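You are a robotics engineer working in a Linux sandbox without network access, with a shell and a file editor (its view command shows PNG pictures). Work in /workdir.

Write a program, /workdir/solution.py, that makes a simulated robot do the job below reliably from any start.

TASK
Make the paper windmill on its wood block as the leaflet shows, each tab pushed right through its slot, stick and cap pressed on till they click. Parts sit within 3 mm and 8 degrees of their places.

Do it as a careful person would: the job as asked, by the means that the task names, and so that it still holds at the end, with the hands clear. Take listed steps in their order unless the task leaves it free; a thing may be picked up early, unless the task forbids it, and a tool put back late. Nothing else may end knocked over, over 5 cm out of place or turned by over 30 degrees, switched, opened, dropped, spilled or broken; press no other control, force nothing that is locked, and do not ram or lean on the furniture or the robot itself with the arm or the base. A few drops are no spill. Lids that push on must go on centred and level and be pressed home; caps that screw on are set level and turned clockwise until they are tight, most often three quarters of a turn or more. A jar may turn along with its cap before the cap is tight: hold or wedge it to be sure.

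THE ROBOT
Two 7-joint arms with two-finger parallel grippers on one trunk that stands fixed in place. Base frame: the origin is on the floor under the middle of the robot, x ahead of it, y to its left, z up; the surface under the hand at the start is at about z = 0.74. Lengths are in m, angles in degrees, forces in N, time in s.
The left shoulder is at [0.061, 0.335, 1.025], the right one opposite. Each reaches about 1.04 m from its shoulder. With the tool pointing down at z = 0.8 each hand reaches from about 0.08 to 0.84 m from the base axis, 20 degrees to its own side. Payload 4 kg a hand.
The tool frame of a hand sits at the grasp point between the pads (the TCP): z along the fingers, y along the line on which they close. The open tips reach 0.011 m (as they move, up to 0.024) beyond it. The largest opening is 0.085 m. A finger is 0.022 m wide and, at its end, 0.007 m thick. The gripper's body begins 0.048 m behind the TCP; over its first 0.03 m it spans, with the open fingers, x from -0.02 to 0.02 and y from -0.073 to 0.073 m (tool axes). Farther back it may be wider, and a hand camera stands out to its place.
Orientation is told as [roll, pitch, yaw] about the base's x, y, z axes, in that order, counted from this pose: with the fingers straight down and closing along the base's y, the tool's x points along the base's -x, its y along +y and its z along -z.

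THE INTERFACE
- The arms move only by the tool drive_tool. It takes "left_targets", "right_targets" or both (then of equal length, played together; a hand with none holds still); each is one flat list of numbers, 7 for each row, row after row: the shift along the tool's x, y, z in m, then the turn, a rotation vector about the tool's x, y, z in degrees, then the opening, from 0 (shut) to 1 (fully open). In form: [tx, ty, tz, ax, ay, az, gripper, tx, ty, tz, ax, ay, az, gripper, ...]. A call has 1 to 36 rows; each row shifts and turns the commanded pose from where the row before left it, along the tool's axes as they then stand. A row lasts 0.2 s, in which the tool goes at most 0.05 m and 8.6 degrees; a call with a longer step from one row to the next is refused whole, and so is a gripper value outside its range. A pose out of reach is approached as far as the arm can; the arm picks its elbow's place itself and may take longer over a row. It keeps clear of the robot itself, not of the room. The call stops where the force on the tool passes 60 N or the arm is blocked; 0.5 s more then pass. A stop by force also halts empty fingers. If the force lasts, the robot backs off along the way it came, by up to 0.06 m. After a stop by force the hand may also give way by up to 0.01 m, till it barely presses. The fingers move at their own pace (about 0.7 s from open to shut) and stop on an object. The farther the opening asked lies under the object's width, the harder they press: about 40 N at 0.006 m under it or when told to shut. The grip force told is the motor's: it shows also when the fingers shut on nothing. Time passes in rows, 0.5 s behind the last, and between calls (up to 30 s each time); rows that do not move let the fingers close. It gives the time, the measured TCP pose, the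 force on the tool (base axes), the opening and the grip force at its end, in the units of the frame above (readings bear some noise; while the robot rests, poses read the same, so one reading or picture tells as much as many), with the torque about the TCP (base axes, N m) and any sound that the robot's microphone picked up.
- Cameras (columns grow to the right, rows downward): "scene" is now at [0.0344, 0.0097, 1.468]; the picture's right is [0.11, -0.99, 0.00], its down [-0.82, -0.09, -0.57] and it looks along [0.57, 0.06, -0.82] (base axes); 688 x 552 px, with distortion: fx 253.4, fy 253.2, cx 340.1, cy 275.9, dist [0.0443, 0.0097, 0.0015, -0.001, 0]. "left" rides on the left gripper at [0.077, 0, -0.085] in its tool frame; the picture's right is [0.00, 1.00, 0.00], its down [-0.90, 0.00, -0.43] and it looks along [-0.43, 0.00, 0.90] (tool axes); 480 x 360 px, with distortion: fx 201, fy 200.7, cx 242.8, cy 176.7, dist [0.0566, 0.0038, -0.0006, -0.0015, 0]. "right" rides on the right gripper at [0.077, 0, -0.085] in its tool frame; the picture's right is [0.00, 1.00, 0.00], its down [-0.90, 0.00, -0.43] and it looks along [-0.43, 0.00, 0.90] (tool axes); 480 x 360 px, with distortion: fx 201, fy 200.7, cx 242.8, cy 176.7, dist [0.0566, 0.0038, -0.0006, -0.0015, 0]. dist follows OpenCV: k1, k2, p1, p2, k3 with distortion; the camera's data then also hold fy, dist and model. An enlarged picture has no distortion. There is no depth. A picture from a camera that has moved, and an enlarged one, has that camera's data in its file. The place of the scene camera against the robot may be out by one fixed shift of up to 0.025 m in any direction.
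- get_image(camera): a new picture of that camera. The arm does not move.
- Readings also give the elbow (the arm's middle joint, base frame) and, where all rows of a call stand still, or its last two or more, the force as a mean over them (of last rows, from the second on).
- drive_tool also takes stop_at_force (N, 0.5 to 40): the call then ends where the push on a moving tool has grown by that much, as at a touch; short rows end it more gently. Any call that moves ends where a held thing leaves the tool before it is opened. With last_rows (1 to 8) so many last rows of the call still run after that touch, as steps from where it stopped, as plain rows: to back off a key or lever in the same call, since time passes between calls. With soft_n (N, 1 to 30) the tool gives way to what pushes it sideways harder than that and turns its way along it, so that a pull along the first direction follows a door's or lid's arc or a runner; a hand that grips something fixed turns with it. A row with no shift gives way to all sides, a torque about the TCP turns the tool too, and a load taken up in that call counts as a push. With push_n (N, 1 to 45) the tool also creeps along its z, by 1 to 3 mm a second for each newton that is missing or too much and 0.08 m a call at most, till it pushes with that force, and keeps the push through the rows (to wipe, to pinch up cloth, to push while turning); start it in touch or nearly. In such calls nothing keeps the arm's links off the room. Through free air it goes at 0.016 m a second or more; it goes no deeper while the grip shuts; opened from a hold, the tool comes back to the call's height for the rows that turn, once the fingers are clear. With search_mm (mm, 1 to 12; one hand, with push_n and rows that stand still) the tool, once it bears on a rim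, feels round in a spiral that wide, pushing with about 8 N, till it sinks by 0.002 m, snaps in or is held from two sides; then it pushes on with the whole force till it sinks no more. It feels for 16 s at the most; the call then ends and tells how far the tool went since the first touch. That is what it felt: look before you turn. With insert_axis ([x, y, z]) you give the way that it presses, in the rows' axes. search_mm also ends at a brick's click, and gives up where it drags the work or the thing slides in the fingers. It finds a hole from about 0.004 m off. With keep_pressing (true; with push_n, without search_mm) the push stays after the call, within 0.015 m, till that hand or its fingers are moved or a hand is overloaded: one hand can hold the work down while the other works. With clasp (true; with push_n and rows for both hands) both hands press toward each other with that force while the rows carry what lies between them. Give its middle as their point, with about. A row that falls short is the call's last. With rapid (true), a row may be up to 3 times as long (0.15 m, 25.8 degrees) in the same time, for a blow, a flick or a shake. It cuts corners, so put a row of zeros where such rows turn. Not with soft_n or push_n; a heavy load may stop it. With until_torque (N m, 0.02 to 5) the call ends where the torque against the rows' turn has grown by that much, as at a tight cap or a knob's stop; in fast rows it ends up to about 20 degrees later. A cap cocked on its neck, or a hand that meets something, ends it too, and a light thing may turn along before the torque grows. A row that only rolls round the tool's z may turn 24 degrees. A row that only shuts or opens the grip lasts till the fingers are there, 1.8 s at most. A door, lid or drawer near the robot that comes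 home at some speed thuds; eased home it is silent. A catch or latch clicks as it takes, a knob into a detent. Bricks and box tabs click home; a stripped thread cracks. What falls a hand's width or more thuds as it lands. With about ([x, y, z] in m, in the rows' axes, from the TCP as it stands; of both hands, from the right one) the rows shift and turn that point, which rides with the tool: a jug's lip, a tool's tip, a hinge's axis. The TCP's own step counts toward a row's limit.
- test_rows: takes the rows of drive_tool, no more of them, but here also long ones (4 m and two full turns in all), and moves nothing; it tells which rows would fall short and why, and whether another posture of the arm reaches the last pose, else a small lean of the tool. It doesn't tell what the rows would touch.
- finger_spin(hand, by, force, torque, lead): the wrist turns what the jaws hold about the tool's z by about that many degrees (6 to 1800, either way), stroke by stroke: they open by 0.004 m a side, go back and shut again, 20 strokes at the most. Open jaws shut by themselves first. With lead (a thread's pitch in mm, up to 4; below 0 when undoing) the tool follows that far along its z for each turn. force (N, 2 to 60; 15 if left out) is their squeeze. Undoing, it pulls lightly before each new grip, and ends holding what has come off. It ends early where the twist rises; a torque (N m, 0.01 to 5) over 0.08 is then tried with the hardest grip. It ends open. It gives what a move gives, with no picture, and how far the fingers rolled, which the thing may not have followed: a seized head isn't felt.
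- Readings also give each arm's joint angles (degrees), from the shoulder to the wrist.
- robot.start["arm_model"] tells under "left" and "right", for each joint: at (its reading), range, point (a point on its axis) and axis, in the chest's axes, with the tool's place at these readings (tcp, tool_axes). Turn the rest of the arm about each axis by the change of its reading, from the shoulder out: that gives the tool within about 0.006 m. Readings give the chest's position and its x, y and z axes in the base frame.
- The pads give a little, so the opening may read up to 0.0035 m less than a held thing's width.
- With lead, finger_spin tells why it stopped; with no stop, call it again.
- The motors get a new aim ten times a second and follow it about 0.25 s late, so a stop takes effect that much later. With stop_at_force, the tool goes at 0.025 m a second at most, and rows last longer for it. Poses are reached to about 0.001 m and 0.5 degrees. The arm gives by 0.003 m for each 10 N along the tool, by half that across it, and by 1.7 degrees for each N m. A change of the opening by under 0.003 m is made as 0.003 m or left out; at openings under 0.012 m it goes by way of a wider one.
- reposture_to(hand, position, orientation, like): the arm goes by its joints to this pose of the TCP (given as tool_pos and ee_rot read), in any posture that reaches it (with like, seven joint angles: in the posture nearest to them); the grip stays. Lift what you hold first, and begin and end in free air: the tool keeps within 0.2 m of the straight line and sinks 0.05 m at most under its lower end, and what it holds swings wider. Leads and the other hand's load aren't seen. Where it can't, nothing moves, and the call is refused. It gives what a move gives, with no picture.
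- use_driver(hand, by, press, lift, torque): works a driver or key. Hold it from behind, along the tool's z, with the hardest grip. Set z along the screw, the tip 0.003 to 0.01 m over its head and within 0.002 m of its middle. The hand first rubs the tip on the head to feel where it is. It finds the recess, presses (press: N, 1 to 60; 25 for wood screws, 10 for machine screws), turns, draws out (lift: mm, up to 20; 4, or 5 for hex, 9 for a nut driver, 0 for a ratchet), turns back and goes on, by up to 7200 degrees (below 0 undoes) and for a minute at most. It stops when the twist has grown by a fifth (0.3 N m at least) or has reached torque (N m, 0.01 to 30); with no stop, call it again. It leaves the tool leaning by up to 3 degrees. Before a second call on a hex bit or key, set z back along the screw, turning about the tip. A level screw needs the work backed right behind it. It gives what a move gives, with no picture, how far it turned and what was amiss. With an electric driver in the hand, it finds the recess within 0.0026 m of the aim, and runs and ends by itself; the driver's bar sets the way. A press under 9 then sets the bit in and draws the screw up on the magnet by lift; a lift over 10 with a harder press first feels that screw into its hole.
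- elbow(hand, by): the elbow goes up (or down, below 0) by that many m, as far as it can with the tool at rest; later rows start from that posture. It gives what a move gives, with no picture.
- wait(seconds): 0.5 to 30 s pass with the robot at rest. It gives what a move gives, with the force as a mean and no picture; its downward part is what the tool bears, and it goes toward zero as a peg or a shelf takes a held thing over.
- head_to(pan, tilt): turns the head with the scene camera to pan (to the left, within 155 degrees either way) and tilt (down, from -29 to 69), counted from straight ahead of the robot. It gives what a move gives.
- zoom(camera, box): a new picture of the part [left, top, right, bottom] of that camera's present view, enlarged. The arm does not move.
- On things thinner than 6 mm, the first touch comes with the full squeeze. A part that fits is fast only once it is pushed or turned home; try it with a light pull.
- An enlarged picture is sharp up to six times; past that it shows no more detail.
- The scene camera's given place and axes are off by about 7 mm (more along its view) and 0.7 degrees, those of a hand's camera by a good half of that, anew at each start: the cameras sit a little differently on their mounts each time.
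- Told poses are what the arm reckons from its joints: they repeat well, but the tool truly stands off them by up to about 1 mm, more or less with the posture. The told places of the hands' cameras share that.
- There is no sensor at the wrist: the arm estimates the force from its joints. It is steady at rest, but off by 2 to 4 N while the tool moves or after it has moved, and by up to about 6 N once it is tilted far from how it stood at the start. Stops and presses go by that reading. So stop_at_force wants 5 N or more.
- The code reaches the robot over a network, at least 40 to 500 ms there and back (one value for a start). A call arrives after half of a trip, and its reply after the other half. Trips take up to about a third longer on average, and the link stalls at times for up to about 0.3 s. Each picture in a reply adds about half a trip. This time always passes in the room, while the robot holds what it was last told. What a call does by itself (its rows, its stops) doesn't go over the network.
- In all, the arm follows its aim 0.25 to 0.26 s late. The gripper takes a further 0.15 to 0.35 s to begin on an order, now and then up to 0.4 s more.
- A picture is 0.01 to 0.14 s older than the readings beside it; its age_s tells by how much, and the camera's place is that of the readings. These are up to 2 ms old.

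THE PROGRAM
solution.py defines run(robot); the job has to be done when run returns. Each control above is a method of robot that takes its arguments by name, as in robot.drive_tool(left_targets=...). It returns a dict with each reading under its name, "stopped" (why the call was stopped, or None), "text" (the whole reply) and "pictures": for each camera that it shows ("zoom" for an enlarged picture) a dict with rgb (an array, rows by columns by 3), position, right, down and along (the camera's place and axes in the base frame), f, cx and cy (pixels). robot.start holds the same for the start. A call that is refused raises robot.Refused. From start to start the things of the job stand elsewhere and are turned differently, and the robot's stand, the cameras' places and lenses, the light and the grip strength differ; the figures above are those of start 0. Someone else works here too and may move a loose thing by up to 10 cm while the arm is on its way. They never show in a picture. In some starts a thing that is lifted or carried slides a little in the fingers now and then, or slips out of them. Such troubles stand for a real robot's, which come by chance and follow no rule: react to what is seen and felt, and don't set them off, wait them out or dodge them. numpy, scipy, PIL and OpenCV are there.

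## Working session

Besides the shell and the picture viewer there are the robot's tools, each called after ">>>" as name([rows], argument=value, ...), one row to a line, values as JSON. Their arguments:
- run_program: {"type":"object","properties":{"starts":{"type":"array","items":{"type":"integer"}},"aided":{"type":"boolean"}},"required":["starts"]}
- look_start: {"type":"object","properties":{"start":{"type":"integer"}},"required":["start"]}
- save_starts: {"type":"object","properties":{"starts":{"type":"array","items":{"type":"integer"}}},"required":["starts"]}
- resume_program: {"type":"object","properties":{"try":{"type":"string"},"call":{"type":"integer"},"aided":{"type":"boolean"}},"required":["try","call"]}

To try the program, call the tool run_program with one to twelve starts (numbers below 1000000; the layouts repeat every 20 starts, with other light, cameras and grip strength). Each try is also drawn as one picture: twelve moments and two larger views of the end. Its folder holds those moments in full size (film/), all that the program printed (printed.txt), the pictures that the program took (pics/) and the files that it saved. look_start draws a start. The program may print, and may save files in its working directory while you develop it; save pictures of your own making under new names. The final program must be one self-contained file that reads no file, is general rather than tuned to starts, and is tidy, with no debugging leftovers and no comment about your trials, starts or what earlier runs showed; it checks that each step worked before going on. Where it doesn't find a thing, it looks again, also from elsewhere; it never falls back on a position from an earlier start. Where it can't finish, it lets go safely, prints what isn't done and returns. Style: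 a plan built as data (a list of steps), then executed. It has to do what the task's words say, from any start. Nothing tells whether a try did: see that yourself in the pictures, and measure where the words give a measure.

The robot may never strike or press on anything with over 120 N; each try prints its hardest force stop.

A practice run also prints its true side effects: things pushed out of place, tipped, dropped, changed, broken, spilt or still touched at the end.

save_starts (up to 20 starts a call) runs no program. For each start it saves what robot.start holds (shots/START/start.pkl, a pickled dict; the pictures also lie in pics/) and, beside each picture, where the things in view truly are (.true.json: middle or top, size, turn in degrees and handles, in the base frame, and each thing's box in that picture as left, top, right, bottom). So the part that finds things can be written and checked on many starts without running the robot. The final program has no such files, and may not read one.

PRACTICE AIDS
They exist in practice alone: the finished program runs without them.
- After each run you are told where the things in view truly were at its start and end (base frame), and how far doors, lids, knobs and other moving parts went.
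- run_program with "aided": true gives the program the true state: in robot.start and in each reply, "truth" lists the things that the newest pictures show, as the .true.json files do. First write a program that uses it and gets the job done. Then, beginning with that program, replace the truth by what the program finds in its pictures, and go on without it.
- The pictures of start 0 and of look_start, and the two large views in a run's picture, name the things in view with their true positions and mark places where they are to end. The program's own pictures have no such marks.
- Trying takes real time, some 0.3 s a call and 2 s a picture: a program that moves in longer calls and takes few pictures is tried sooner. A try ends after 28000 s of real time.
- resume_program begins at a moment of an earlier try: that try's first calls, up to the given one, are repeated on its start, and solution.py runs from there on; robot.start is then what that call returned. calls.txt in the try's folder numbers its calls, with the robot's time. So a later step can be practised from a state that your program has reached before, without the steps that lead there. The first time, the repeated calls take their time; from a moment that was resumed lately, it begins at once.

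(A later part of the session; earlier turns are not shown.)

```bash
cd /workdir && wc -l src/*.py && cat dev/mk.sh dev/t1.py dev/dbg.py && cat src/a_head.py src/b_core.py
```

```text
   15 src/a_head.py
  524 src/b_core.py
  343 src/c_vision.py
  430 src/d_job.py
  127 src/e_card.py
  304 src/f_fold.py
   69 src/z_plan.py
 1812 total
#!/bin/bash
# mk.sh TAIL [job.pkl|-] [FIRST] [LAST] -> solution.py with debug hooks
cd /workdir
cat src/*.py dev/dbg.py > solution.py
if [ -f "$2" ]; then echo "BLOB='$(base64 -w0 $2)'" >> solution.py; else echo "BLOB=None" >> solution.py; fi
echo "FIRST,LAST=${3:-0},${4:-99}" >> solution.py
cat $1 >> solution.py
python3 -m pyflakes solution.py 2>/dev/null | grep -v 'imported but' ; python3 -c "compile(open('/workdir/solution.py').read(),'s','exec')"
import traceback
_perform=perform
def run(robot):
    job=load_job(robot,BLOB) if BLOB else Job(robot)
    for i in range(FIRST,min(LAST,len(PLAN)-1)+1):
        TAG[0]='s%d'%i
        try: ok=perform(job,PLAN[i])
        except Exception: print(traceback.format_exc()[-700:]); return
        if not ok: print('NOT DONE',PLAN[i].what); return
        save_job(job,'s%d'%i)
    print('FINISHED')

# ---- development hooks (not part of the final program)
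import pickle, os, time
from PIL import Image
_count=[0]; TAG=['']
_call=Link.call
def _logged(self, control, **a):
    r=_call(self, control, **a); _count[0]+=1
    for k,p in (r.get('pictures') or {}).items():
        side=a.get('camera','scene')
        tool=Rotation.from_euler("xyz", self.readings[side+'_ee_rot'], degrees=True).as_matrix() @ DOWNWARD if side!='scene' else np.eye(3)
        os.makedirs('v',exist_ok=True)
        pickle.dump(dict(pic=p,tool=tool,side=side,read={k:v for k,v in self.readings.items() if k!='pictures'}),open('v/%03d_%s.pkl'%(_count[0],TAG[0]),'wb'))
    if control in ('drive_tool','reposture_to','elbow','wait'):
        R=self.readings
        with open('log.txt','a') as f:
            for h in ('left','right'):
                if h+'_targets' in a or a.get('hand')==h: print(_count[0],TAG[0],R['t'],h[0],len(a.get(h+'_targets',[]))//7,np.round(1000*np.array(R[h+'_tool_pos']),1),R[h+'_ee_rot'],'w',R[h+'_grip_width'],'F',R[h+'_wrist_force'],'J',np.round(R[h+'_joint angles']).astype(int),'E',np.round(1000*np.array(R[h+'_elbow'])).astype(int),r.get('stopped') or '',*[l for l in r['text'].splitlines() if l.startswith('heard')],file=f)
    if r.get('stopped'): print('   call',_count[0],r['stopped'][:90])
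    return r
Link.call=_logged
def truth(link,name,all=False):
    o=[t for t in link.readings.get('truth',[]) if t['name']==name]
    return o if all else (o[0] if o else None)
def state(h):
    r=h.link.readings
    print('  ',h.side,'t',r['t'],'tip',h.pose.tip.round(1),'w',round(h.width,1),'F',h.reading('wrist_force'),'J',h.reading('joint angles').round().astype(int))
np.set_printoptions(linewidth=200,suppress=True,precision=2)
def note(*a):
    with open('notes.txt','a') as f: print('#%d'%_count[0],*[round(float(x),2) if isinstance(x,(float,np.floating)) else x for x in a],file=f)
_print=print
def print(*a,**k):
    if 'file' not in k: note(*a)
    _print(*a,**k)
_settle=Hand.settle
def _s(self,goal):
    n=_count[0]; _settle(self,goal)
    if not self.is_at(goal,1.3): note('settle',_count[0]-n,self.pose.tip-goal.tip,rotvec_of(self.rot@goal.rot.T))
Hand.settle=_s
import base64
def save_job(job,name):
    d={k:(tuple(v) if isinstance(v,(Frame,Hold)) else v) for k,v in job.__dict__.items() if k not in('link','left','right','loose')}
    d={k:('F',v) if isinstance(job.__dict__[k],Frame) else ('V',v) for k,v in d.items()}
    d['_h']={h.side:(h.mount,h.gap,h.joints.__dict__) for h in (job.left,job.right)}; d['_p']=(job.left.pressing,job.right.pressing,job.link.clicks)
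    d['_pics']={k:{a:b for a,b in p.items() if a!='rgb'} for k,p in job.link.robot.start['pictures'].items()}
    d['_start']={k:job.link.robot.start[k] for k in ('arm_model','chest position')}; d['_n']=_count[0]; d['_read']={k:v for k,v in job.link.readings.items() if k!='pictures'}
    pickle.dump(d,open('job_%s.pkl'%name,'wb')); note('== saved',name,'t',job.link.readings['t'])
def load_job(robot,blob):
    d=pickle.loads(base64.b64decode(blob)); robot.start.update({**d.pop('_read'),**robot.start,**d.pop('_start')}); robot.start['pictures']=d.pop('_pics'); _count[0]=d.pop('_n')
    job=Job(robot); job.left.pressing,job.right.pressing,job.link.clicks=d.pop('_p',(False,False,0))
    for side,(m,g,j) in d.pop('_h').items(): h=getattr(job,side); h.mount,h.gap=m,g; h.joints.__dict__.update(j)
    for k,(t,v) in d.items(): setattr(job,k,Frame(*v) if t=='F' else v)
    return job
def hinges(job,tag):
    l=job.link.readings; d={t['name']:t for t in l.get('truth',[])}
    n=('first','second','third','fourth')[job.now]
    g=lambda k:d.get('windmill card %s %s'%(n,k),{}).get('now')
    c=d.get('windmill card',{})
    note(str(tag)[:14],*([g('vane'),g('tip'),'tilt',c.get('tilt')] if d else []),'F',round(float(np.linalg.norm(l['right_wrist_force'])),1),'clicks',job.link.clicks,'L',l['left_wrist_force'])
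"""Build the paper windmill on its wood block, in the order of the leaflet.

Lengths are in millimetres, angles in degrees and forces in newtons, in the robot's base frame unless said otherwise.
"""
import re
from collections import namedtuple
from functools import lru_cache
from itertools import product

import cv2
import numpy as np
from scipy import ndimage
from scipy.optimize import least_squares, minimize
from scipy.spatial.transform import Rotation


# ---------------------------------------------------------------- geometry

UP = np.array([0.0, 0.0, 1.0])
DOWNWARD = np.diag([-1.0, 1.0, -1.0])

# A hand's pose: the point midway between the fingertips, the tool's axes as columns, and the opening.
Pose = namedtuple("Pose", "tip rot gap")
# A thing's place: a point of it and its axes as columns.
Frame = namedtuple("Frame", "origin axes")
Box = namedtuple("Box", "frame half")


class Failed(Exception):
    """A step did not work."""


def vec(*values):
    return np.array(values, float)


def unit(v):
    return v / np.linalg.norm(v)


def polar(angle):
    return vec(np.cos(np.radians(angle)), np.sin(np.radians(angle)))


def heading(azimuth):
    return np.append(polar(azimuth), 0.0)


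def azimuth_of(v):
    return np.degrees(np.arctan2(v[1], v[0]))


def wrap(angle, period=360.0):
    return (angle + period / 2) % period - period / 2


def turned(rotvec):
    return Rotation.from_rotvec(rotvec, degrees=True).as_matrix()


def rotvec_of(matrix):
    return Rotation.from_matrix(matrix).as_rotvec(degrees=True)


def flat(v):
    return vec(v[0], v[1], 0.0)


def at_height(v, z):
    return vec(v[0], v[1], z)


def attitude(azimuth, lean, camera=180.0):
    """Tool axes of a hand whose wrist leans towards `azimuth`; its camera is `camera` degrees round from there."""
    return turned(heading(azimuth + 90) * lean) @ turned(UP * (azimuth + camera + 180)) @ DOWNWARD


def swing_and_twist(rot):
    """Split tool axes into the lean from the vertical and the roll of the wrist."""
    axis = np.cross(UP, -rot[:, 2])
    size = np.linalg.norm(axis)
    swing = axis / max(size, 1e-9) * np.degrees(np.arctan2(size, -rot[2, 2]))
    return swing, azimuth_of((turned(-swing) @ rot @ DOWNWARD)[:, 0])


def between(a, b, count, laps=0):
    """`count` even steps from pose a to pose b; the wrist rolls the short way plus so many full laps."""
    (swing0, twist0), (swing1, twist1) = swing_and_twist(a.rot), swing_and_twist(b.rot)
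    roll = wrap(twist1 - twist0) + 360 * laps
    return [Pose(a.tip + s * (b.tip - a.tip),
                 turned(swing0 + s * (swing1 - swing0)) @ turned(UP * (twist0 + s * roll)) @ DOWNWARD,
                 a.gap + s * (b.gap - a.gap)) for s in np.arange(1, count + 1) / count]


def subdivided(start, poses, step, turn, laps=0):
    """The poses with enough in between that none is over `step` mm and `turn` degrees from the one before."""
    fine = []
    for before, after in zip([start, *poses], poses):
        probe = [before, *between(before, after, 12, laps)]
        need = max(max(np.linalg.norm(b.tip - a.tip) / step, np.linalg.norm(tcp_of(b) - tcp_of(a)) / 47,
                       np.linalg.norm(rotvec_of(a.rot.T @ b.rot)) / turn) for a, b in zip(probe, probe[1:]))
        fine += between(before, after, max(1, int(np.ceil(12 * need - 0.02))), laps)
    return fine


def finger_reach(gap):
    """How far the fingertips stand beyond the TCP."""
    return np.sqrt(57.15 ** 2 - (gap / 2 - 5.2) ** 2) - 32.6


def tcp_of(pose):
    return pose.tip - pose.rot[:, 2] * finger_reach(pose.gap)


def shifted(pose, by):
    return pose._replace(tip=pose.tip + by)


def drawn_back(pose, by):
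    return shifted(pose, -by * pose.rot[:, 2])


def opened(pose, gap):
    """The same hand with another opening."""
    return Pose(tcp_of(pose) + pose.rot[:, 2] * finger_reach(gap), pose.rot, gap)


def level_frame(origin, azimuth):
    return Frame(origin, turned(UP * azimuth))


def within(frame, u, v, z=0.0):
    return frame.origin + frame.axes @ vec(u, v, z)


def relative(frame, points):
    return (points - frame.origin) @ frame.axes


def facing(frame):
    return azimuth_of(frame.axes[:, 0])


def carried(thing, before, after):
    """Where a held thing is once the hand has gone from one pose to another."""
    turn = after.rot @ before.rot.T
    return Frame(after.tip + turn @ (thing.origin - before.tip), turn @ thing.axes)


def carrying(pose, thing, goal):
    """The pose that brings a thing, held in the given pose, to `goal`."""
    turn = goal.axes @ thing.axes.T
    return Pose(goal.origin + turn @ (pose.tip - thing.origin), turn @ pose.rot, pose.gap)


def outline(pose):
    """Points on the surface of the fingers, the gripper's body and its camera."""
    finger = [(0, 0), (7, 0), (0, 6), (13, 7), (0, 13), (13, 14), (0, 21), (13, 22), (0, 30), (16, 32), (30, 44), (42, 62)]
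    points = [(x, side * (pose.gap / 2 + out), -back) for side in (-1, 1) for x in (-11, -4, 4, 11) for out, back in finger]
    points += product((-20, 20), np.linspace(-73, 73, 9), (-72, -88, -102))
    points += [(*42 * polar(angle), -back) for angle in range(0, 360, 30) for back in range(102, 320, 24)]
    points += product((-55, 65, 82, 100), (-22, 0, 22), (-104, -125, -145))
    return pose.tip + np.array(points) @ pose.rot.T


def clearance(pose, boxes):
    """The least distance from the hand to any of the boxes; below 0 where they overlap."""
    points, least = outline(pose), np.inf
    for box in boxes:
        beyond = np.abs(relative(box.frame, points)) - box.half
        least = min(least, (np.linalg.norm(np.maximum(beyond, 0), axis=1) + np.minimum(beyond.max(1), 0)).min())
    return least


# ---------------------------------------------------------------- the robot

class View:
    """A picture with the place of its camera; `mount` corrects that place by a shift and a turn in tool axes."""

    def __init__(self, picture, tool=np.eye(3), mount=np.zeros(6)):
        self.picture, self.tool, self.mount = picture, tool, mount
        self.rgb = picture["rgb"]
        self.origin = 1000 * np.asarray(picture["position"]) + tool @ mount[:3]
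        self.axes = turned(tool @ mount[3:]) @ np.column_stack([picture[k] for k in ("right", "down", "along")])
        self.matrix = np.array([[picture["f"], 0, picture["cx"]],
                                [0, picture.get("fy", picture["f"]), picture["cy"]], [0, 0, 1.0]])
        self.lens = np.asarray(picture.get("dist", np.zeros(5)), float)

    def remounted(self, mount):
        return View(self.picture, self.tool, mount)

    def project(self, points):
        local = (np.asarray(points) - self.origin) @ self.axes
        x, y = (local[..., i] / np.maximum(local[..., 2], 1e-3) for i in (0, 1))
        k1, k2, p1, p2, k3 = self.lens
        r2 = x * x + y * y
        radial = 1 + r2 * (k1 + r2 * (k2 + r2 * k3))
        bent = np.stack([x * radial + 2 * p1 * x * y + p2 * (r2 + 2 * x * x),
                         y * radial + 2 * p2 * x * y + p1 * (r2 + 2 * y * y)], -1)
        return bent * np.diag(self.matrix)[:2] + self.matrix[:2, 2]

    def ray(self, pixel):
        x, y = cv2.undistortPoints(np.array([[pixel]], float), self.matrix, self.lens)[0, 0]
        return unit(self.axes @ vec(x, y, 1))

    def towards(self, point, z):
        """Where the line of sight through `point` meets the level z."""
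        sight = point - self.origin
        return self.origin + sight * (z - self.origin[2]) / sight[2]

    def plan(self, centre, half, grain, axes=np.eye(3)):
        return Plan(self, centre, half, grain, axes)


class Plan:
    """A picture redrawn to scale on a plane: columns run along axes[:, 0], rows along axes[:, 1]."""

    def __init__(self, view, centre, half, grain, axes):
        self.centre, self.grain, self.axes = centre, grain, axes
        self.middle = np.round(np.broadcast_to(half, 2) / grain).astype(int)
        self.x, self.y = np.meshgrid(*(np.arange(-n, n + 1) * grain for n in self.middle))
        pixels = view.project(centre + self.x[..., None] * axes[:, 0] + self.y[..., None] * axes[:, 1])
        pixels = np.clip(pixels, -10, 1e4).astype(np.float32)
        self.rgb = cv2.remap(view.rgb.astype(np.float32), pixels, None, cv2.INTER_LINEAR, borderMode=cv2.BORDER_REPLICATE)
        self.seen = ((pixels >= 0) & (pixels <= np.array(view.rgb.shape[1::-1]) - 1)).all(-1)

    def point(self, column, row):
        return self.centre + self.axes[:, :2] @ ((vec(column, row) - self.middle) * self.grain)


class Link:
    """The robot's controls, with its latest readings and the clicks it has heard."""

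    def __init__(self, robot):
        self.robot, self.readings, self.clicks = robot, dict(robot.start), 0

    def call(self, control, **arguments):
        try:
            reply = getattr(self.robot, control)(**arguments)
        except self.robot.Refused as refusal:
            raise Failed(f"{control} was refused: {refusal}") from None
        self.readings.update(reply)
        heard = " ".join(line for line in reply["text"].splitlines() if line.startswith("heard"))
        self.clicks += heard.count("click") + heard.count("snap")
        return reply


STEADY_ENOUGH = 0.16


class Joints:
    """Kinematics of one arm, to foresee how well it follows a path."""

    def __init__(self, start, side):
        model, chest = start["arm_model"][side], np.array(start["chest position"])
        self.home, self.limits = np.array(model["at"]), np.array(model["range"])
        self.points, self.axes = 1000 * (np.array(model["point"]) + chest), np.array(model["axis"])
        self.tcp, self.rot = 1000 * (np.array(model["tcp"]) + chest), np.array(model["tool_axes"]).T
        self.left_bound = np.inf

    def forward(self, angles):
        rot, shift, points, axes = np.eye(3), np.zeros(3), [], []
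        for point, axis, turn in zip(self.points, self.axes, turned(self.axes * (angles - self.home)[:, None])):
            points.append(rot @ point + shift)
            axes.append(rot @ axis)
            shift, rot = shift + rot @ (point - turn @ point), rot @ turn
        return rot @ self.tcp + shift, rot @ self.rot, np.array(points), np.array(axes)

    def jacobian(self, angles):
        tcp, _, points, axes = self.forward(angles)
        return np.r_[np.cross(axes, tcp - points).T / 300, axes.T]

    def steadiness(self, angles):
        """How far a posture is from a straight wrist or another singular one, in which the arm neither moves nor feels well."""
        return min(np.linalg.svd(self.jacobian(angles), compute_uv=False)[-1], abs(angles[5]) / 140)

    def swings(self, angles, pose):
        """Other postures for the same pose, with the elbow swung either way; the nearest come first."""
        sides = []
        for sign in (1, -1):
            track, way = [angles], sign * np.linalg.svd(self.jacobian(angles))[2][-1]
            for _ in range(16):
                spare = np.linalg.svd(self.jacobian(track[-1]))[2][-1]
                way = spare * np.sign(spare @ way)
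                track += self.follow(track[-1] + 9 * way, [pose])
            sides.append(track[1:])
        return [posture for pair in zip(*sides) for posture in pair]

    def room(self, angles):
        """How far, in degrees, a posture is from the joints' limits, a stretched elbow and the bound on the left."""
        to_limits = np.minimum(angles - self.limits[:, 0], self.limits[:, 1] - angles) - vec(10, 0, 10, 0, 15, 0, 10)
        return min(to_limits.min(), angles[3] - 15, self.room_on_left(angles) / 3)

    def room_on_left(self, angles):
        return self.left_bound - self.forward(angles)[2][3:, 1].max()

    def follow(self, angles, poses, elbow_up=False):
        """The joint angles at each of the poses, as they come with least motion; cut short at a pose out of reach."""
        track = []
        for pose in poses:
            goal = tcp_of(pose)
            for attempt in range(10):
                tcp, rot, points, axes = self.forward(angles)
                error = np.r_[(goal - tcp) / 300, np.radians(rotvec_of(pose.rot @ rot.T))]
                if attempt and np.linalg.norm(error) < 0.004:
                    break
                jacobian = self.jacobian(angles)
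                inverse = jacobian.T @ np.linalg.inv(jacobian @ jacobian.T + 1e-3 * np.eye(6))
                lift = np.r_[np.cross(axes[:3], points[3] - points[:3])[:, 2], 0, 0, 0, 0] / 1500 * (elbow_up and attempt == 0)
                angles = angles + np.clip(np.degrees(inverse @ (error - jacobian @ lift) + lift), -20, 20)
            else:
                break
            track.append(angles)
        return track

    def rooms_along(self, angles, poses, elbow_up=False):
        """The room at each of the poses; the way out of a tight start is not counted."""
        rooms = np.array([self.room(q) for q in self.follow(angles, poses, elbow_up)] + [-180.0] * len(poses))[:len(poses)]
        leaving = np.logical_and.accumulate(rooms[:-1] > self.room(angles) - 2)
        return np.r_[np.where(leaving, np.maximum(rooms[:-1], 20), rooms[:-1]), rooms[-1]]

    def posture(self, goal):
        """The plain elbow-up posture for a pose, or None where it is out of reach."""
        wrist = tcp_of(goal) - 310 * goal.rot[:, 2] - self.points[1]
        angles = vec(azimuth_of(wrist) * self.axes[0, 2], 25, 0, 85, 0, 70, 0)
        tcp, rot = self.forward(angles)[:2]
        poses = between(Pose(tcp, rot, 85.0), goal, 10)
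        track = self.follow(angles, poses, elbow_up=True)
        if len(track) < len(poses):
            return None
        plain = wrap(track[-1])
        flipped = wrap(plain * vec(1, 1, 1, 1, 1, -1, 1) + vec(0, 0, 0, 0, 180, 0, 180))
        return plain if self.room(plain) > min(10, self.room(flipped)) else flipped

    def ease(self, *poses):
        """The least room that the plain postures for these poses have."""
        postures = [self.posture(pose) for pose in poses]
        return min(-180.0 if q is None else self.room(q) for q in postures)


class Hand:
    """One arm with its gripper and camera."""

    def __init__(self, link, side):
        self.link, self.side = link, side
        self.mount = np.zeros(6)
        self.gap, self.taken_at, self.pressing = 85.0, None, False
        self.joints = Joints(link.robot.start, side)

    def reading(self, name):
        return np.array(self.link.readings[f"{self.side}_{name}"], float)

    @property
    def tcp(self):
        return 1000 * self.reading("tool_pos")

    @property
    def rot(self):
        return Rotation.from_euler("xyz", self.reading("ee_rot"), degrees=True).as_matrix() @ DOWNWARD

    @property
    def angles(self):
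        return self.reading("joint angles")

    @property
    def width(self):
        return 1000 * float(self.reading("grip_width"))

    @property
    def pose(self):
        return Pose(self.tcp + self.rot[:, 2] * finger_reach(self.gap), self.rot, self.gap)

    def move(self, *poses, step=45.0, turn=8.0, **options):
        """Drive through the poses in straight lines; returns why the move was stopped, or None."""
        ahead, self.pressing = subdivided(self.pose, poses, step, turn), False
        while ahead:
            rows, tcp, rot = [], self.tcp, self.rot
            for pose in ahead[:36]:
                rows += [*(rot.T @ (tcp_of(pose) - tcp) / 1000), *rotvec_of(rot.T @ pose.rot), pose.gap / 85]
                tcp, rot, self.gap = tcp_of(pose), pose.rot, pose.gap
            stopped = self.link.call("drive_tool", **{f"{self.side}_targets": [float(x) for x in rows]}, **options)["stopped"]
            # Fingers that were only touching something come off it with a stop that means nothing.
            brushed = stopped and self.taken_at is None and re.search(r"row (\d+).*held thing left", stopped)
            if stopped and not brushed:
                return stopped
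            ahead = ahead[int(brushed[1]) if brushed else 36:]
            ahead[:1] = subdivided(self.pose, ahead[:1], 47, 8.4)
        return None

    def go(self, *poses, **options):
        """Drive through the poses, which lie in free air."""
        stopped = self.move(*poses, **options)
        if stopped:
            raise Failed(f"the {self.side} hand was stopped on its way: {stopped}")

    def settle(self, goal):
        """Go to a pose nearby and come to rest there."""
        self.go(goal, goal)
        if not self.is_at(goal, 1.3):
            self.go(goal, goal)

    def feel(self, goal, force=12.0, step=1.0):
        """Creep towards `goal`; tells whether the hand touched something."""
        return self.move(goal, step=step, stop_at_force=force) is not None

    def bear_down(self, goal, step=1.0):
        """Go slowly to `goal`, which the arm's give makes a gentle push; returns how far the hand stays above it."""
        self.go(goal, goal, step=step)
        return self.pose.tip[2] - goal.tip[2]

    def press(self, force):
        """Press straight down, and go on pressing until this hand is moved."""
        reply = self.link.call("drive_tool", **{f"{self.side}_targets": ([0.0] * 6 + [self.gap / 85]) * 8},
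                               push_n=force, insert_axis=(-self.rot[2]).tolist())
        self.pressing = not reply["stopped"]

    def ease_off(self):
        self.press(1)
        self.pressing = False

    def grip(self, gap):
        self.link.call("drive_tool", **{f"{self.side}_targets": [0.0] * 6 + [gap / 85]})
        self.gap = gap

    def take(self, gap, width, what):
        """Shut the fingers on a thing of that width, and remember where it came from."""
        self.grip(gap)
        self.taken_at = self.pose
        if not self.holds(width):
            raise Failed(f"the fingers missed {what}")

    def holds(self, width):
        return abs(self.width - width) < 3.5

    def release(self, gap):
        self.grip(gap)
        self.taken_at = None

    def rise(self, by, step=12.0):
        self.go(shifted(self.pose, UP * by), step=step)

    def ways(self, start, goal):
        """Ways from pose to pose, the wrist rolling either way: direct, and with an empty hand also by way of the upright."""
        for laps in (0, 1, -1):
            yield subdivided(start, [goal], 45, 8, laps), 0
            half = between(start, goal, 2, laps)[0]
            out = flat(half.tip - self.joints.points[1])
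            upright = Pose(half.tip + unit(out) * (np.clip(np.linalg.norm(out), 400, 600) - np.linalg.norm(out)),
                           turned(-swing_and_twist(half.rot)[0]) @ half.rot, half.gap)
            roll = wrap(swing_and_twist(goal.rot)[1] - swing_and_twist(start.rot)[1]) + 360 * laps
            if abs(roll) < 350 and self.taken_at is None:
                yield subdivided(start, [upright, goal], 45, 8), 8

    def travel(self, goal, height=-np.inf):
        """Go up to `height`, across and down to `goal`, raising the elbow where the arm runs out of room."""
        if self.is_at(goal, 1.5) and self.gap == goal.gap:
            return
        up, over = (pose._replace(tip=at_height(pose.tip, max(height, pose.tip[2]))) for pose in (self.pose, goal))
        rise = subdivided(self.pose, [up], 45, 8) if height > self.pose.tip[2] + 2 else []
        sink = subdivided(over, [goal, goal], 45, 8)
        enough = np.clip(self.joints.ease(goal) - 5, -2, 8)
        ahead = max(((min(self.joints.rooms_along(self.angles, rise + way + sink, True).min(), 20) - len(way) / 4 - cost, rise + way + sink)
                     for way, cost in self.ways(up, over)), key=lambda rating: rating[0])[1]
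        raised = False
        while ahead:
            easy = np.logical_and.accumulate(self.joints.rooms_along(self.angles, ahead) > enough).sum()
            # The elbow may stray from its foreseen way, so near the bound the arm goes in short stretches.
            stretch = 6 if any(self.joints.room_on_left(q) < 80 for q in self.joints.follow(self.angles, ahead[:24])) else 20
            count = len(ahead) if easy == len(ahead) <= stretch + 4 else min(easy - 3, stretch)
            if count > 0:
                self.go(*ahead[:count], step=47, turn=8.4)
                ahead, raised = ahead[count:], False
            elif raised:
                break
            else:
                self.link.call("elbow", hand=self.side, by=0.2)
                raised = True
        if not self.is_at(goal):
            self.rearrange(goal, height)

    def is_at(self, pose, within_mm=4.0):
        turn = np.linalg.norm(rotvec_of(self.rot @ pose.rot.T))
        return np.linalg.norm(self.pose.tip - pose.tip) < within_mm and turn < within_mm / 2

    def rearrange(self, goal, height):
        """Go to `goal` by the joints, which gets the arm out of an awkward posture."""
        up, over = (pose._replace(tip=at_height(pose.tip, max(height + 50, pose.tip[2])), gap=self.gap) for pose in (self.pose, goal))
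        like = self.joints.posture(over)
        if like is None:
            raise Failed(f"a pose is out of the {self.side} hand's reach")
        self.move(up)
        self.reposture(over, like)
        self.move(goal, goal)
        if not self.is_at(goal):
            raise Failed(f"the {self.side} hand did not get to where it was sent")

    def reposture(self, pose, like):
        self.link.call("reposture_to", hand=self.side, position=(tcp_of(pose) / 1000).tolist(), like=like.tolist(),
                       orientation=Rotation.from_matrix(pose.rot @ DOWNWARD).as_euler("xyz", degrees=True).tolist())

    def brace_for(self, *poses):
        """Swing the elbow, if need be, so that the arm passes no singular posture on its way through these poses."""
        joints, ahead = self.joints, subdivided(self.pose, poses, 30, 4)

        def merit(angles):
            track = joints.follow(angles, ahead)
            if len(track) < len(ahead) or min(map(joints.room, track)) < 5:
                return 0.0
            return min(STEADY_ENOUGH, *map(joints.steadiness, track))

        present = self.angles
        best = max([present, *joints.swings(present, self.pose)], key=merit)
        note("brace", present, merit(present), best, merit(best))
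        if best is not present:
            self.reposture(self.pose, best)

    def snap(self):
        return View(self.link.call("get_image", camera=self.side)["pictures"][self.side], self.rot, self.mount)

    def look(self, centre, radius):
        """An enlarged picture of the ball of that radius round `centre`."""
        eye, axes = self.eye(self.pose)
        lens = self.link.robot.start["pictures"][self.side]
        local = (centre - eye) @ axes
        middle = local[:2] / local[2] * lens["f"] + vec(lens["cx"], lens["cy"])
        half = np.clip(lens["f"] * radius * np.linalg.norm(local) / local[2] ** 2, 30, 180) * vec(4 / 3, 1)
        middle = np.clip(middle, half, vec(480, 360) - half)
        box = np.round(np.r_[middle - half, middle + half]).astype(int).tolist()
        return View(self.link.call("zoom", camera=self.side, box=box)["pictures"]["zoom"], self.rot, self.mount)

    def eye(self, pose):
        """The place and axes of the camera with the hand in that pose."""
        axes = np.column_stack([(0, 1, 0), (-0.903, 0, -0.43), (-0.43, 0, 0.903)])
        return tcp_of(pose) + pose.rot @ (vec(77, 0, -85) + self.mount[:3]), pose.rot @ axes

    def viewpoint(self, eye, rot, gap=85.0):
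        """The pose with these tool axes that puts the camera at `eye`."""
        pose = Pose(np.zeros(3), rot, gap)
        return shifted(pose, eye - self.eye(pose)[0])
```

```bash
cd /workdir && cat src/e_card.py
```

```text
# ---------------------------------------------------------------- the card onto the pin

# The card is pinched at this point of its rim, on the strip that does not fold.
PINCH_AT, PINCH_DEPTH, PINCH_TILT = (113.6, -25.9), 16.0, 10.0


def under_rim(card, azimuth, tilt, depth, lift):
    """The open hand lying nearly level, its lower finger `depth` under the card's rim and raising it by `lift`."""
    rot = attitude(azimuth, 90 - tilt, 90)
    upward = rot[:, 1] * np.sign(rot[2, 1])
    rim = within(card, *PINCH_AT, lift - CARD_THICK) - heading(azimuth) * lift ** 2 / 330
    return Pose(rim + rot[:, 2] * depth + upward * 10, rot, 20.0)


def see_card(view, guess, level=True):
    """The card's frame from one picture."""
    found = insist(find_hub(view, guess.origin, 25), "the card")
    guess = Frame(found.origin, turned(UP * wrap(facing(found) - facing(guess), 90)) @ guess.axes)
    return fit_card([view], [guess], level=level)[0]


def look_at_pad(job, radius):
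    return job.look_down(job.left, job.board.origin, attitude(PLACING_AZIMUTH, 25), radius, 240)


def clear_card(job):
    """Take away any bead that has fallen on the card."""
    for middle, _, _ in blobs(look_at_pad(job, 140), BEAD, job.card.origin + UP * BEAD.height / 2, 100, 0.5):
        part = inspect(job, Part(BEAD, middle, None, 0.0))
        if part.stance != "upright":
            stand_up(job, part)
        elif part.middle[2] > job.card.origin[2]:
            set_aside(job, part, upright_grip(job, part)[1], LEAN)


def drag_card_back(job):
    """Drag a card that has slid off its pad back on, with the shut fingertips on its hub."""
    hand, near = job.left, within(job.board, 0, -70, -5)
    job.right.travel(PARKED, job.clear_height)
    card = insist(find_hub(job.look_down(hand, near, attitude(PLACING_AZIMUTH, 25), 200, 300), near, 190), "the card")
    note("astray", relative(job.board, card.origin), facing(card), truth(job.link, "windmill card"))
    hand.travel(Pose(card.origin + UP * 45, attitude(PLACING_AZIMUTH, 0), 0.0), job.clear_height)
    hand.feel(shifted(hand.pose, -UP * 65), 6, 4)
    note("touch", relative(job.board, hand.pose.tip))
    hand.go(shifted(hand.pose, flat(job.board.origin - card.origin)), step=4, push_n=8)
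    note("dragged", relative(job.board, hand.pose.tip), hand.reading("wrist_force"))
    hand.rise(60)


def see_card_on_pad(job):
    for _ in range(4):
        view = look_at_pad(job, 85)
        if find_hub(view, job.board.origin, 14) is not None:
            return turned_nearest(see_card(view, job.card._replace(origin=job.board.origin)), facing(job.board) - 45)
        drag_card_back(job)
    raise Failed("the card could not be brought back onto its pad")


def take_card(job):
    """Slip a finger under the card's rim, raise the rim until the hand lies in the card's plane, and pinch it."""
    hand = job.right
    card = job.card = see_card_on_pad(job)
    note("card", card.origin - job.board.origin, facing(card))
    card = card._replace(origin=at_height(card.origin, job.board.origin[2]))
    job.left.travel(shifted(job.left.pose, vec(0, 100, 100)))
    azimuth = facing(card) - 33
    entry = under_rim(card, azimuth, 33, PINCH_DEPTH + 3, -1.5)
    hand.travel(shifted(entry, 36 * heading(azimuth) + UP * 15), job.clear_height + 20)
    hand.settle(shifted(entry, 36 * heading(azimuth)))
    hand.go(entry, step=8)
    hand.go(*(under_rim(card, azimuth, 33 + s * (PINCH_TILT - 33), PINCH_DEPTH + 3 - 3 * s, 25 * s) for s in (0.25, 0.5, 0.75, 1, 1)), step=3, turn=3)
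    hand.take(0, CARD_THICK, "the card")
    note("pinch", hand.width, hand.reading("wrist_force"))
    axes = turned(heading(azimuth + 90) * -PINCH_TILT) @ card.axes
    return Frame(hand.pose.tip - hand.rot[:, 2] * (PINCH_DEPTH + 1) - axes @ vec(*PINCH_AT, -CARD_THICK / 2), axes)


def overlook(job):
    """A picture from high above the pin, where the left hand is clear of the card."""
    job.left.travel(job.left.viewpoint(job.pin + UP * 290, attitude(PLACING_AZIMUTH, LEAN), 60.0))


def thread_card(job):
    """Bring the card's hole over the pin under the left hand's camera, and slide it about on the pin until it drops."""
    hand = job.right
    overlook(job)
    if not on_pin(job, job.left.look(job.pin, 20), BEAD, 0.0):
        raise Failed("the first bead is not on the pin")
    top, card, held = job.pin + UP * PIN_LENGTH, take_card(job), hand.pose
    goal = carrying(held, card, Frame(top + UP * 12, turned(UP * wrap(facing(job.board) - 55 - facing(card))) @ card.axes))
    hand.rise(30, 6)
    hand.go(*(pose._replace(tip=at_height(pose.tip, top[2] + 65)) for pose in (held, goal)), goal, step=25, turn=4)
    overlook(job)

    def sight():
        guess = carried(card, held, hand.pose)
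        seen = see_card(job.left.look(guess.origin, 85), guess, level=False)
        note("card in hand", seen.origin - guess.origin, rotvec_of(seen.axes @ guess.axes.T), seen.origin - top)
        return seen, hand.pose

    for height in (5, 2):
        card, held = sight()
        hand.settle(shifted(held, top + UP * height - card.origin))
    hand.bear_down(shifted(held, top - UP * 7 - card.origin))
    for miss in [np.zeros(3)] * 2 + [radius * heading(azimuth) for radius in (1.3, 2.4) for azimuth in range(0, 360, 90)]:
        card, held = sight()
        if card.origin[2] < top[2] - 3.5:
            break
        hand.go(*[shifted(held, flat(top + miss - card.origin))] * 2, step=1)
    else:
        raise Failed("the card did not go on the pin")
    hand.go(shifted(hand.pose, -UP * 5), step=1.5)
    hand.release(14)
    hand.go(shifted(hand.pose, -flat(hand.rot[:, 2]) * 45), step=5)
    hand.rise(70)
    job.card = level_frame(job.pin + UP * BEAD_REST, facing(card))


def see_threaded_card(job):
    overlook(job)
    card = see_card(job.left.look(job.card.origin, 85), job.card, level=False)
    note("card left", card.origin - job.card.origin, rotvec_of(card.axes @ job.card.axes.T))
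    if np.linalg.norm(card.origin - job.card.origin) > 5:
        raise Failed("the card does not lie on the bead")
    job.card = level_frame(at_height(card.origin, job.card.origin[2]), facing(card))
```

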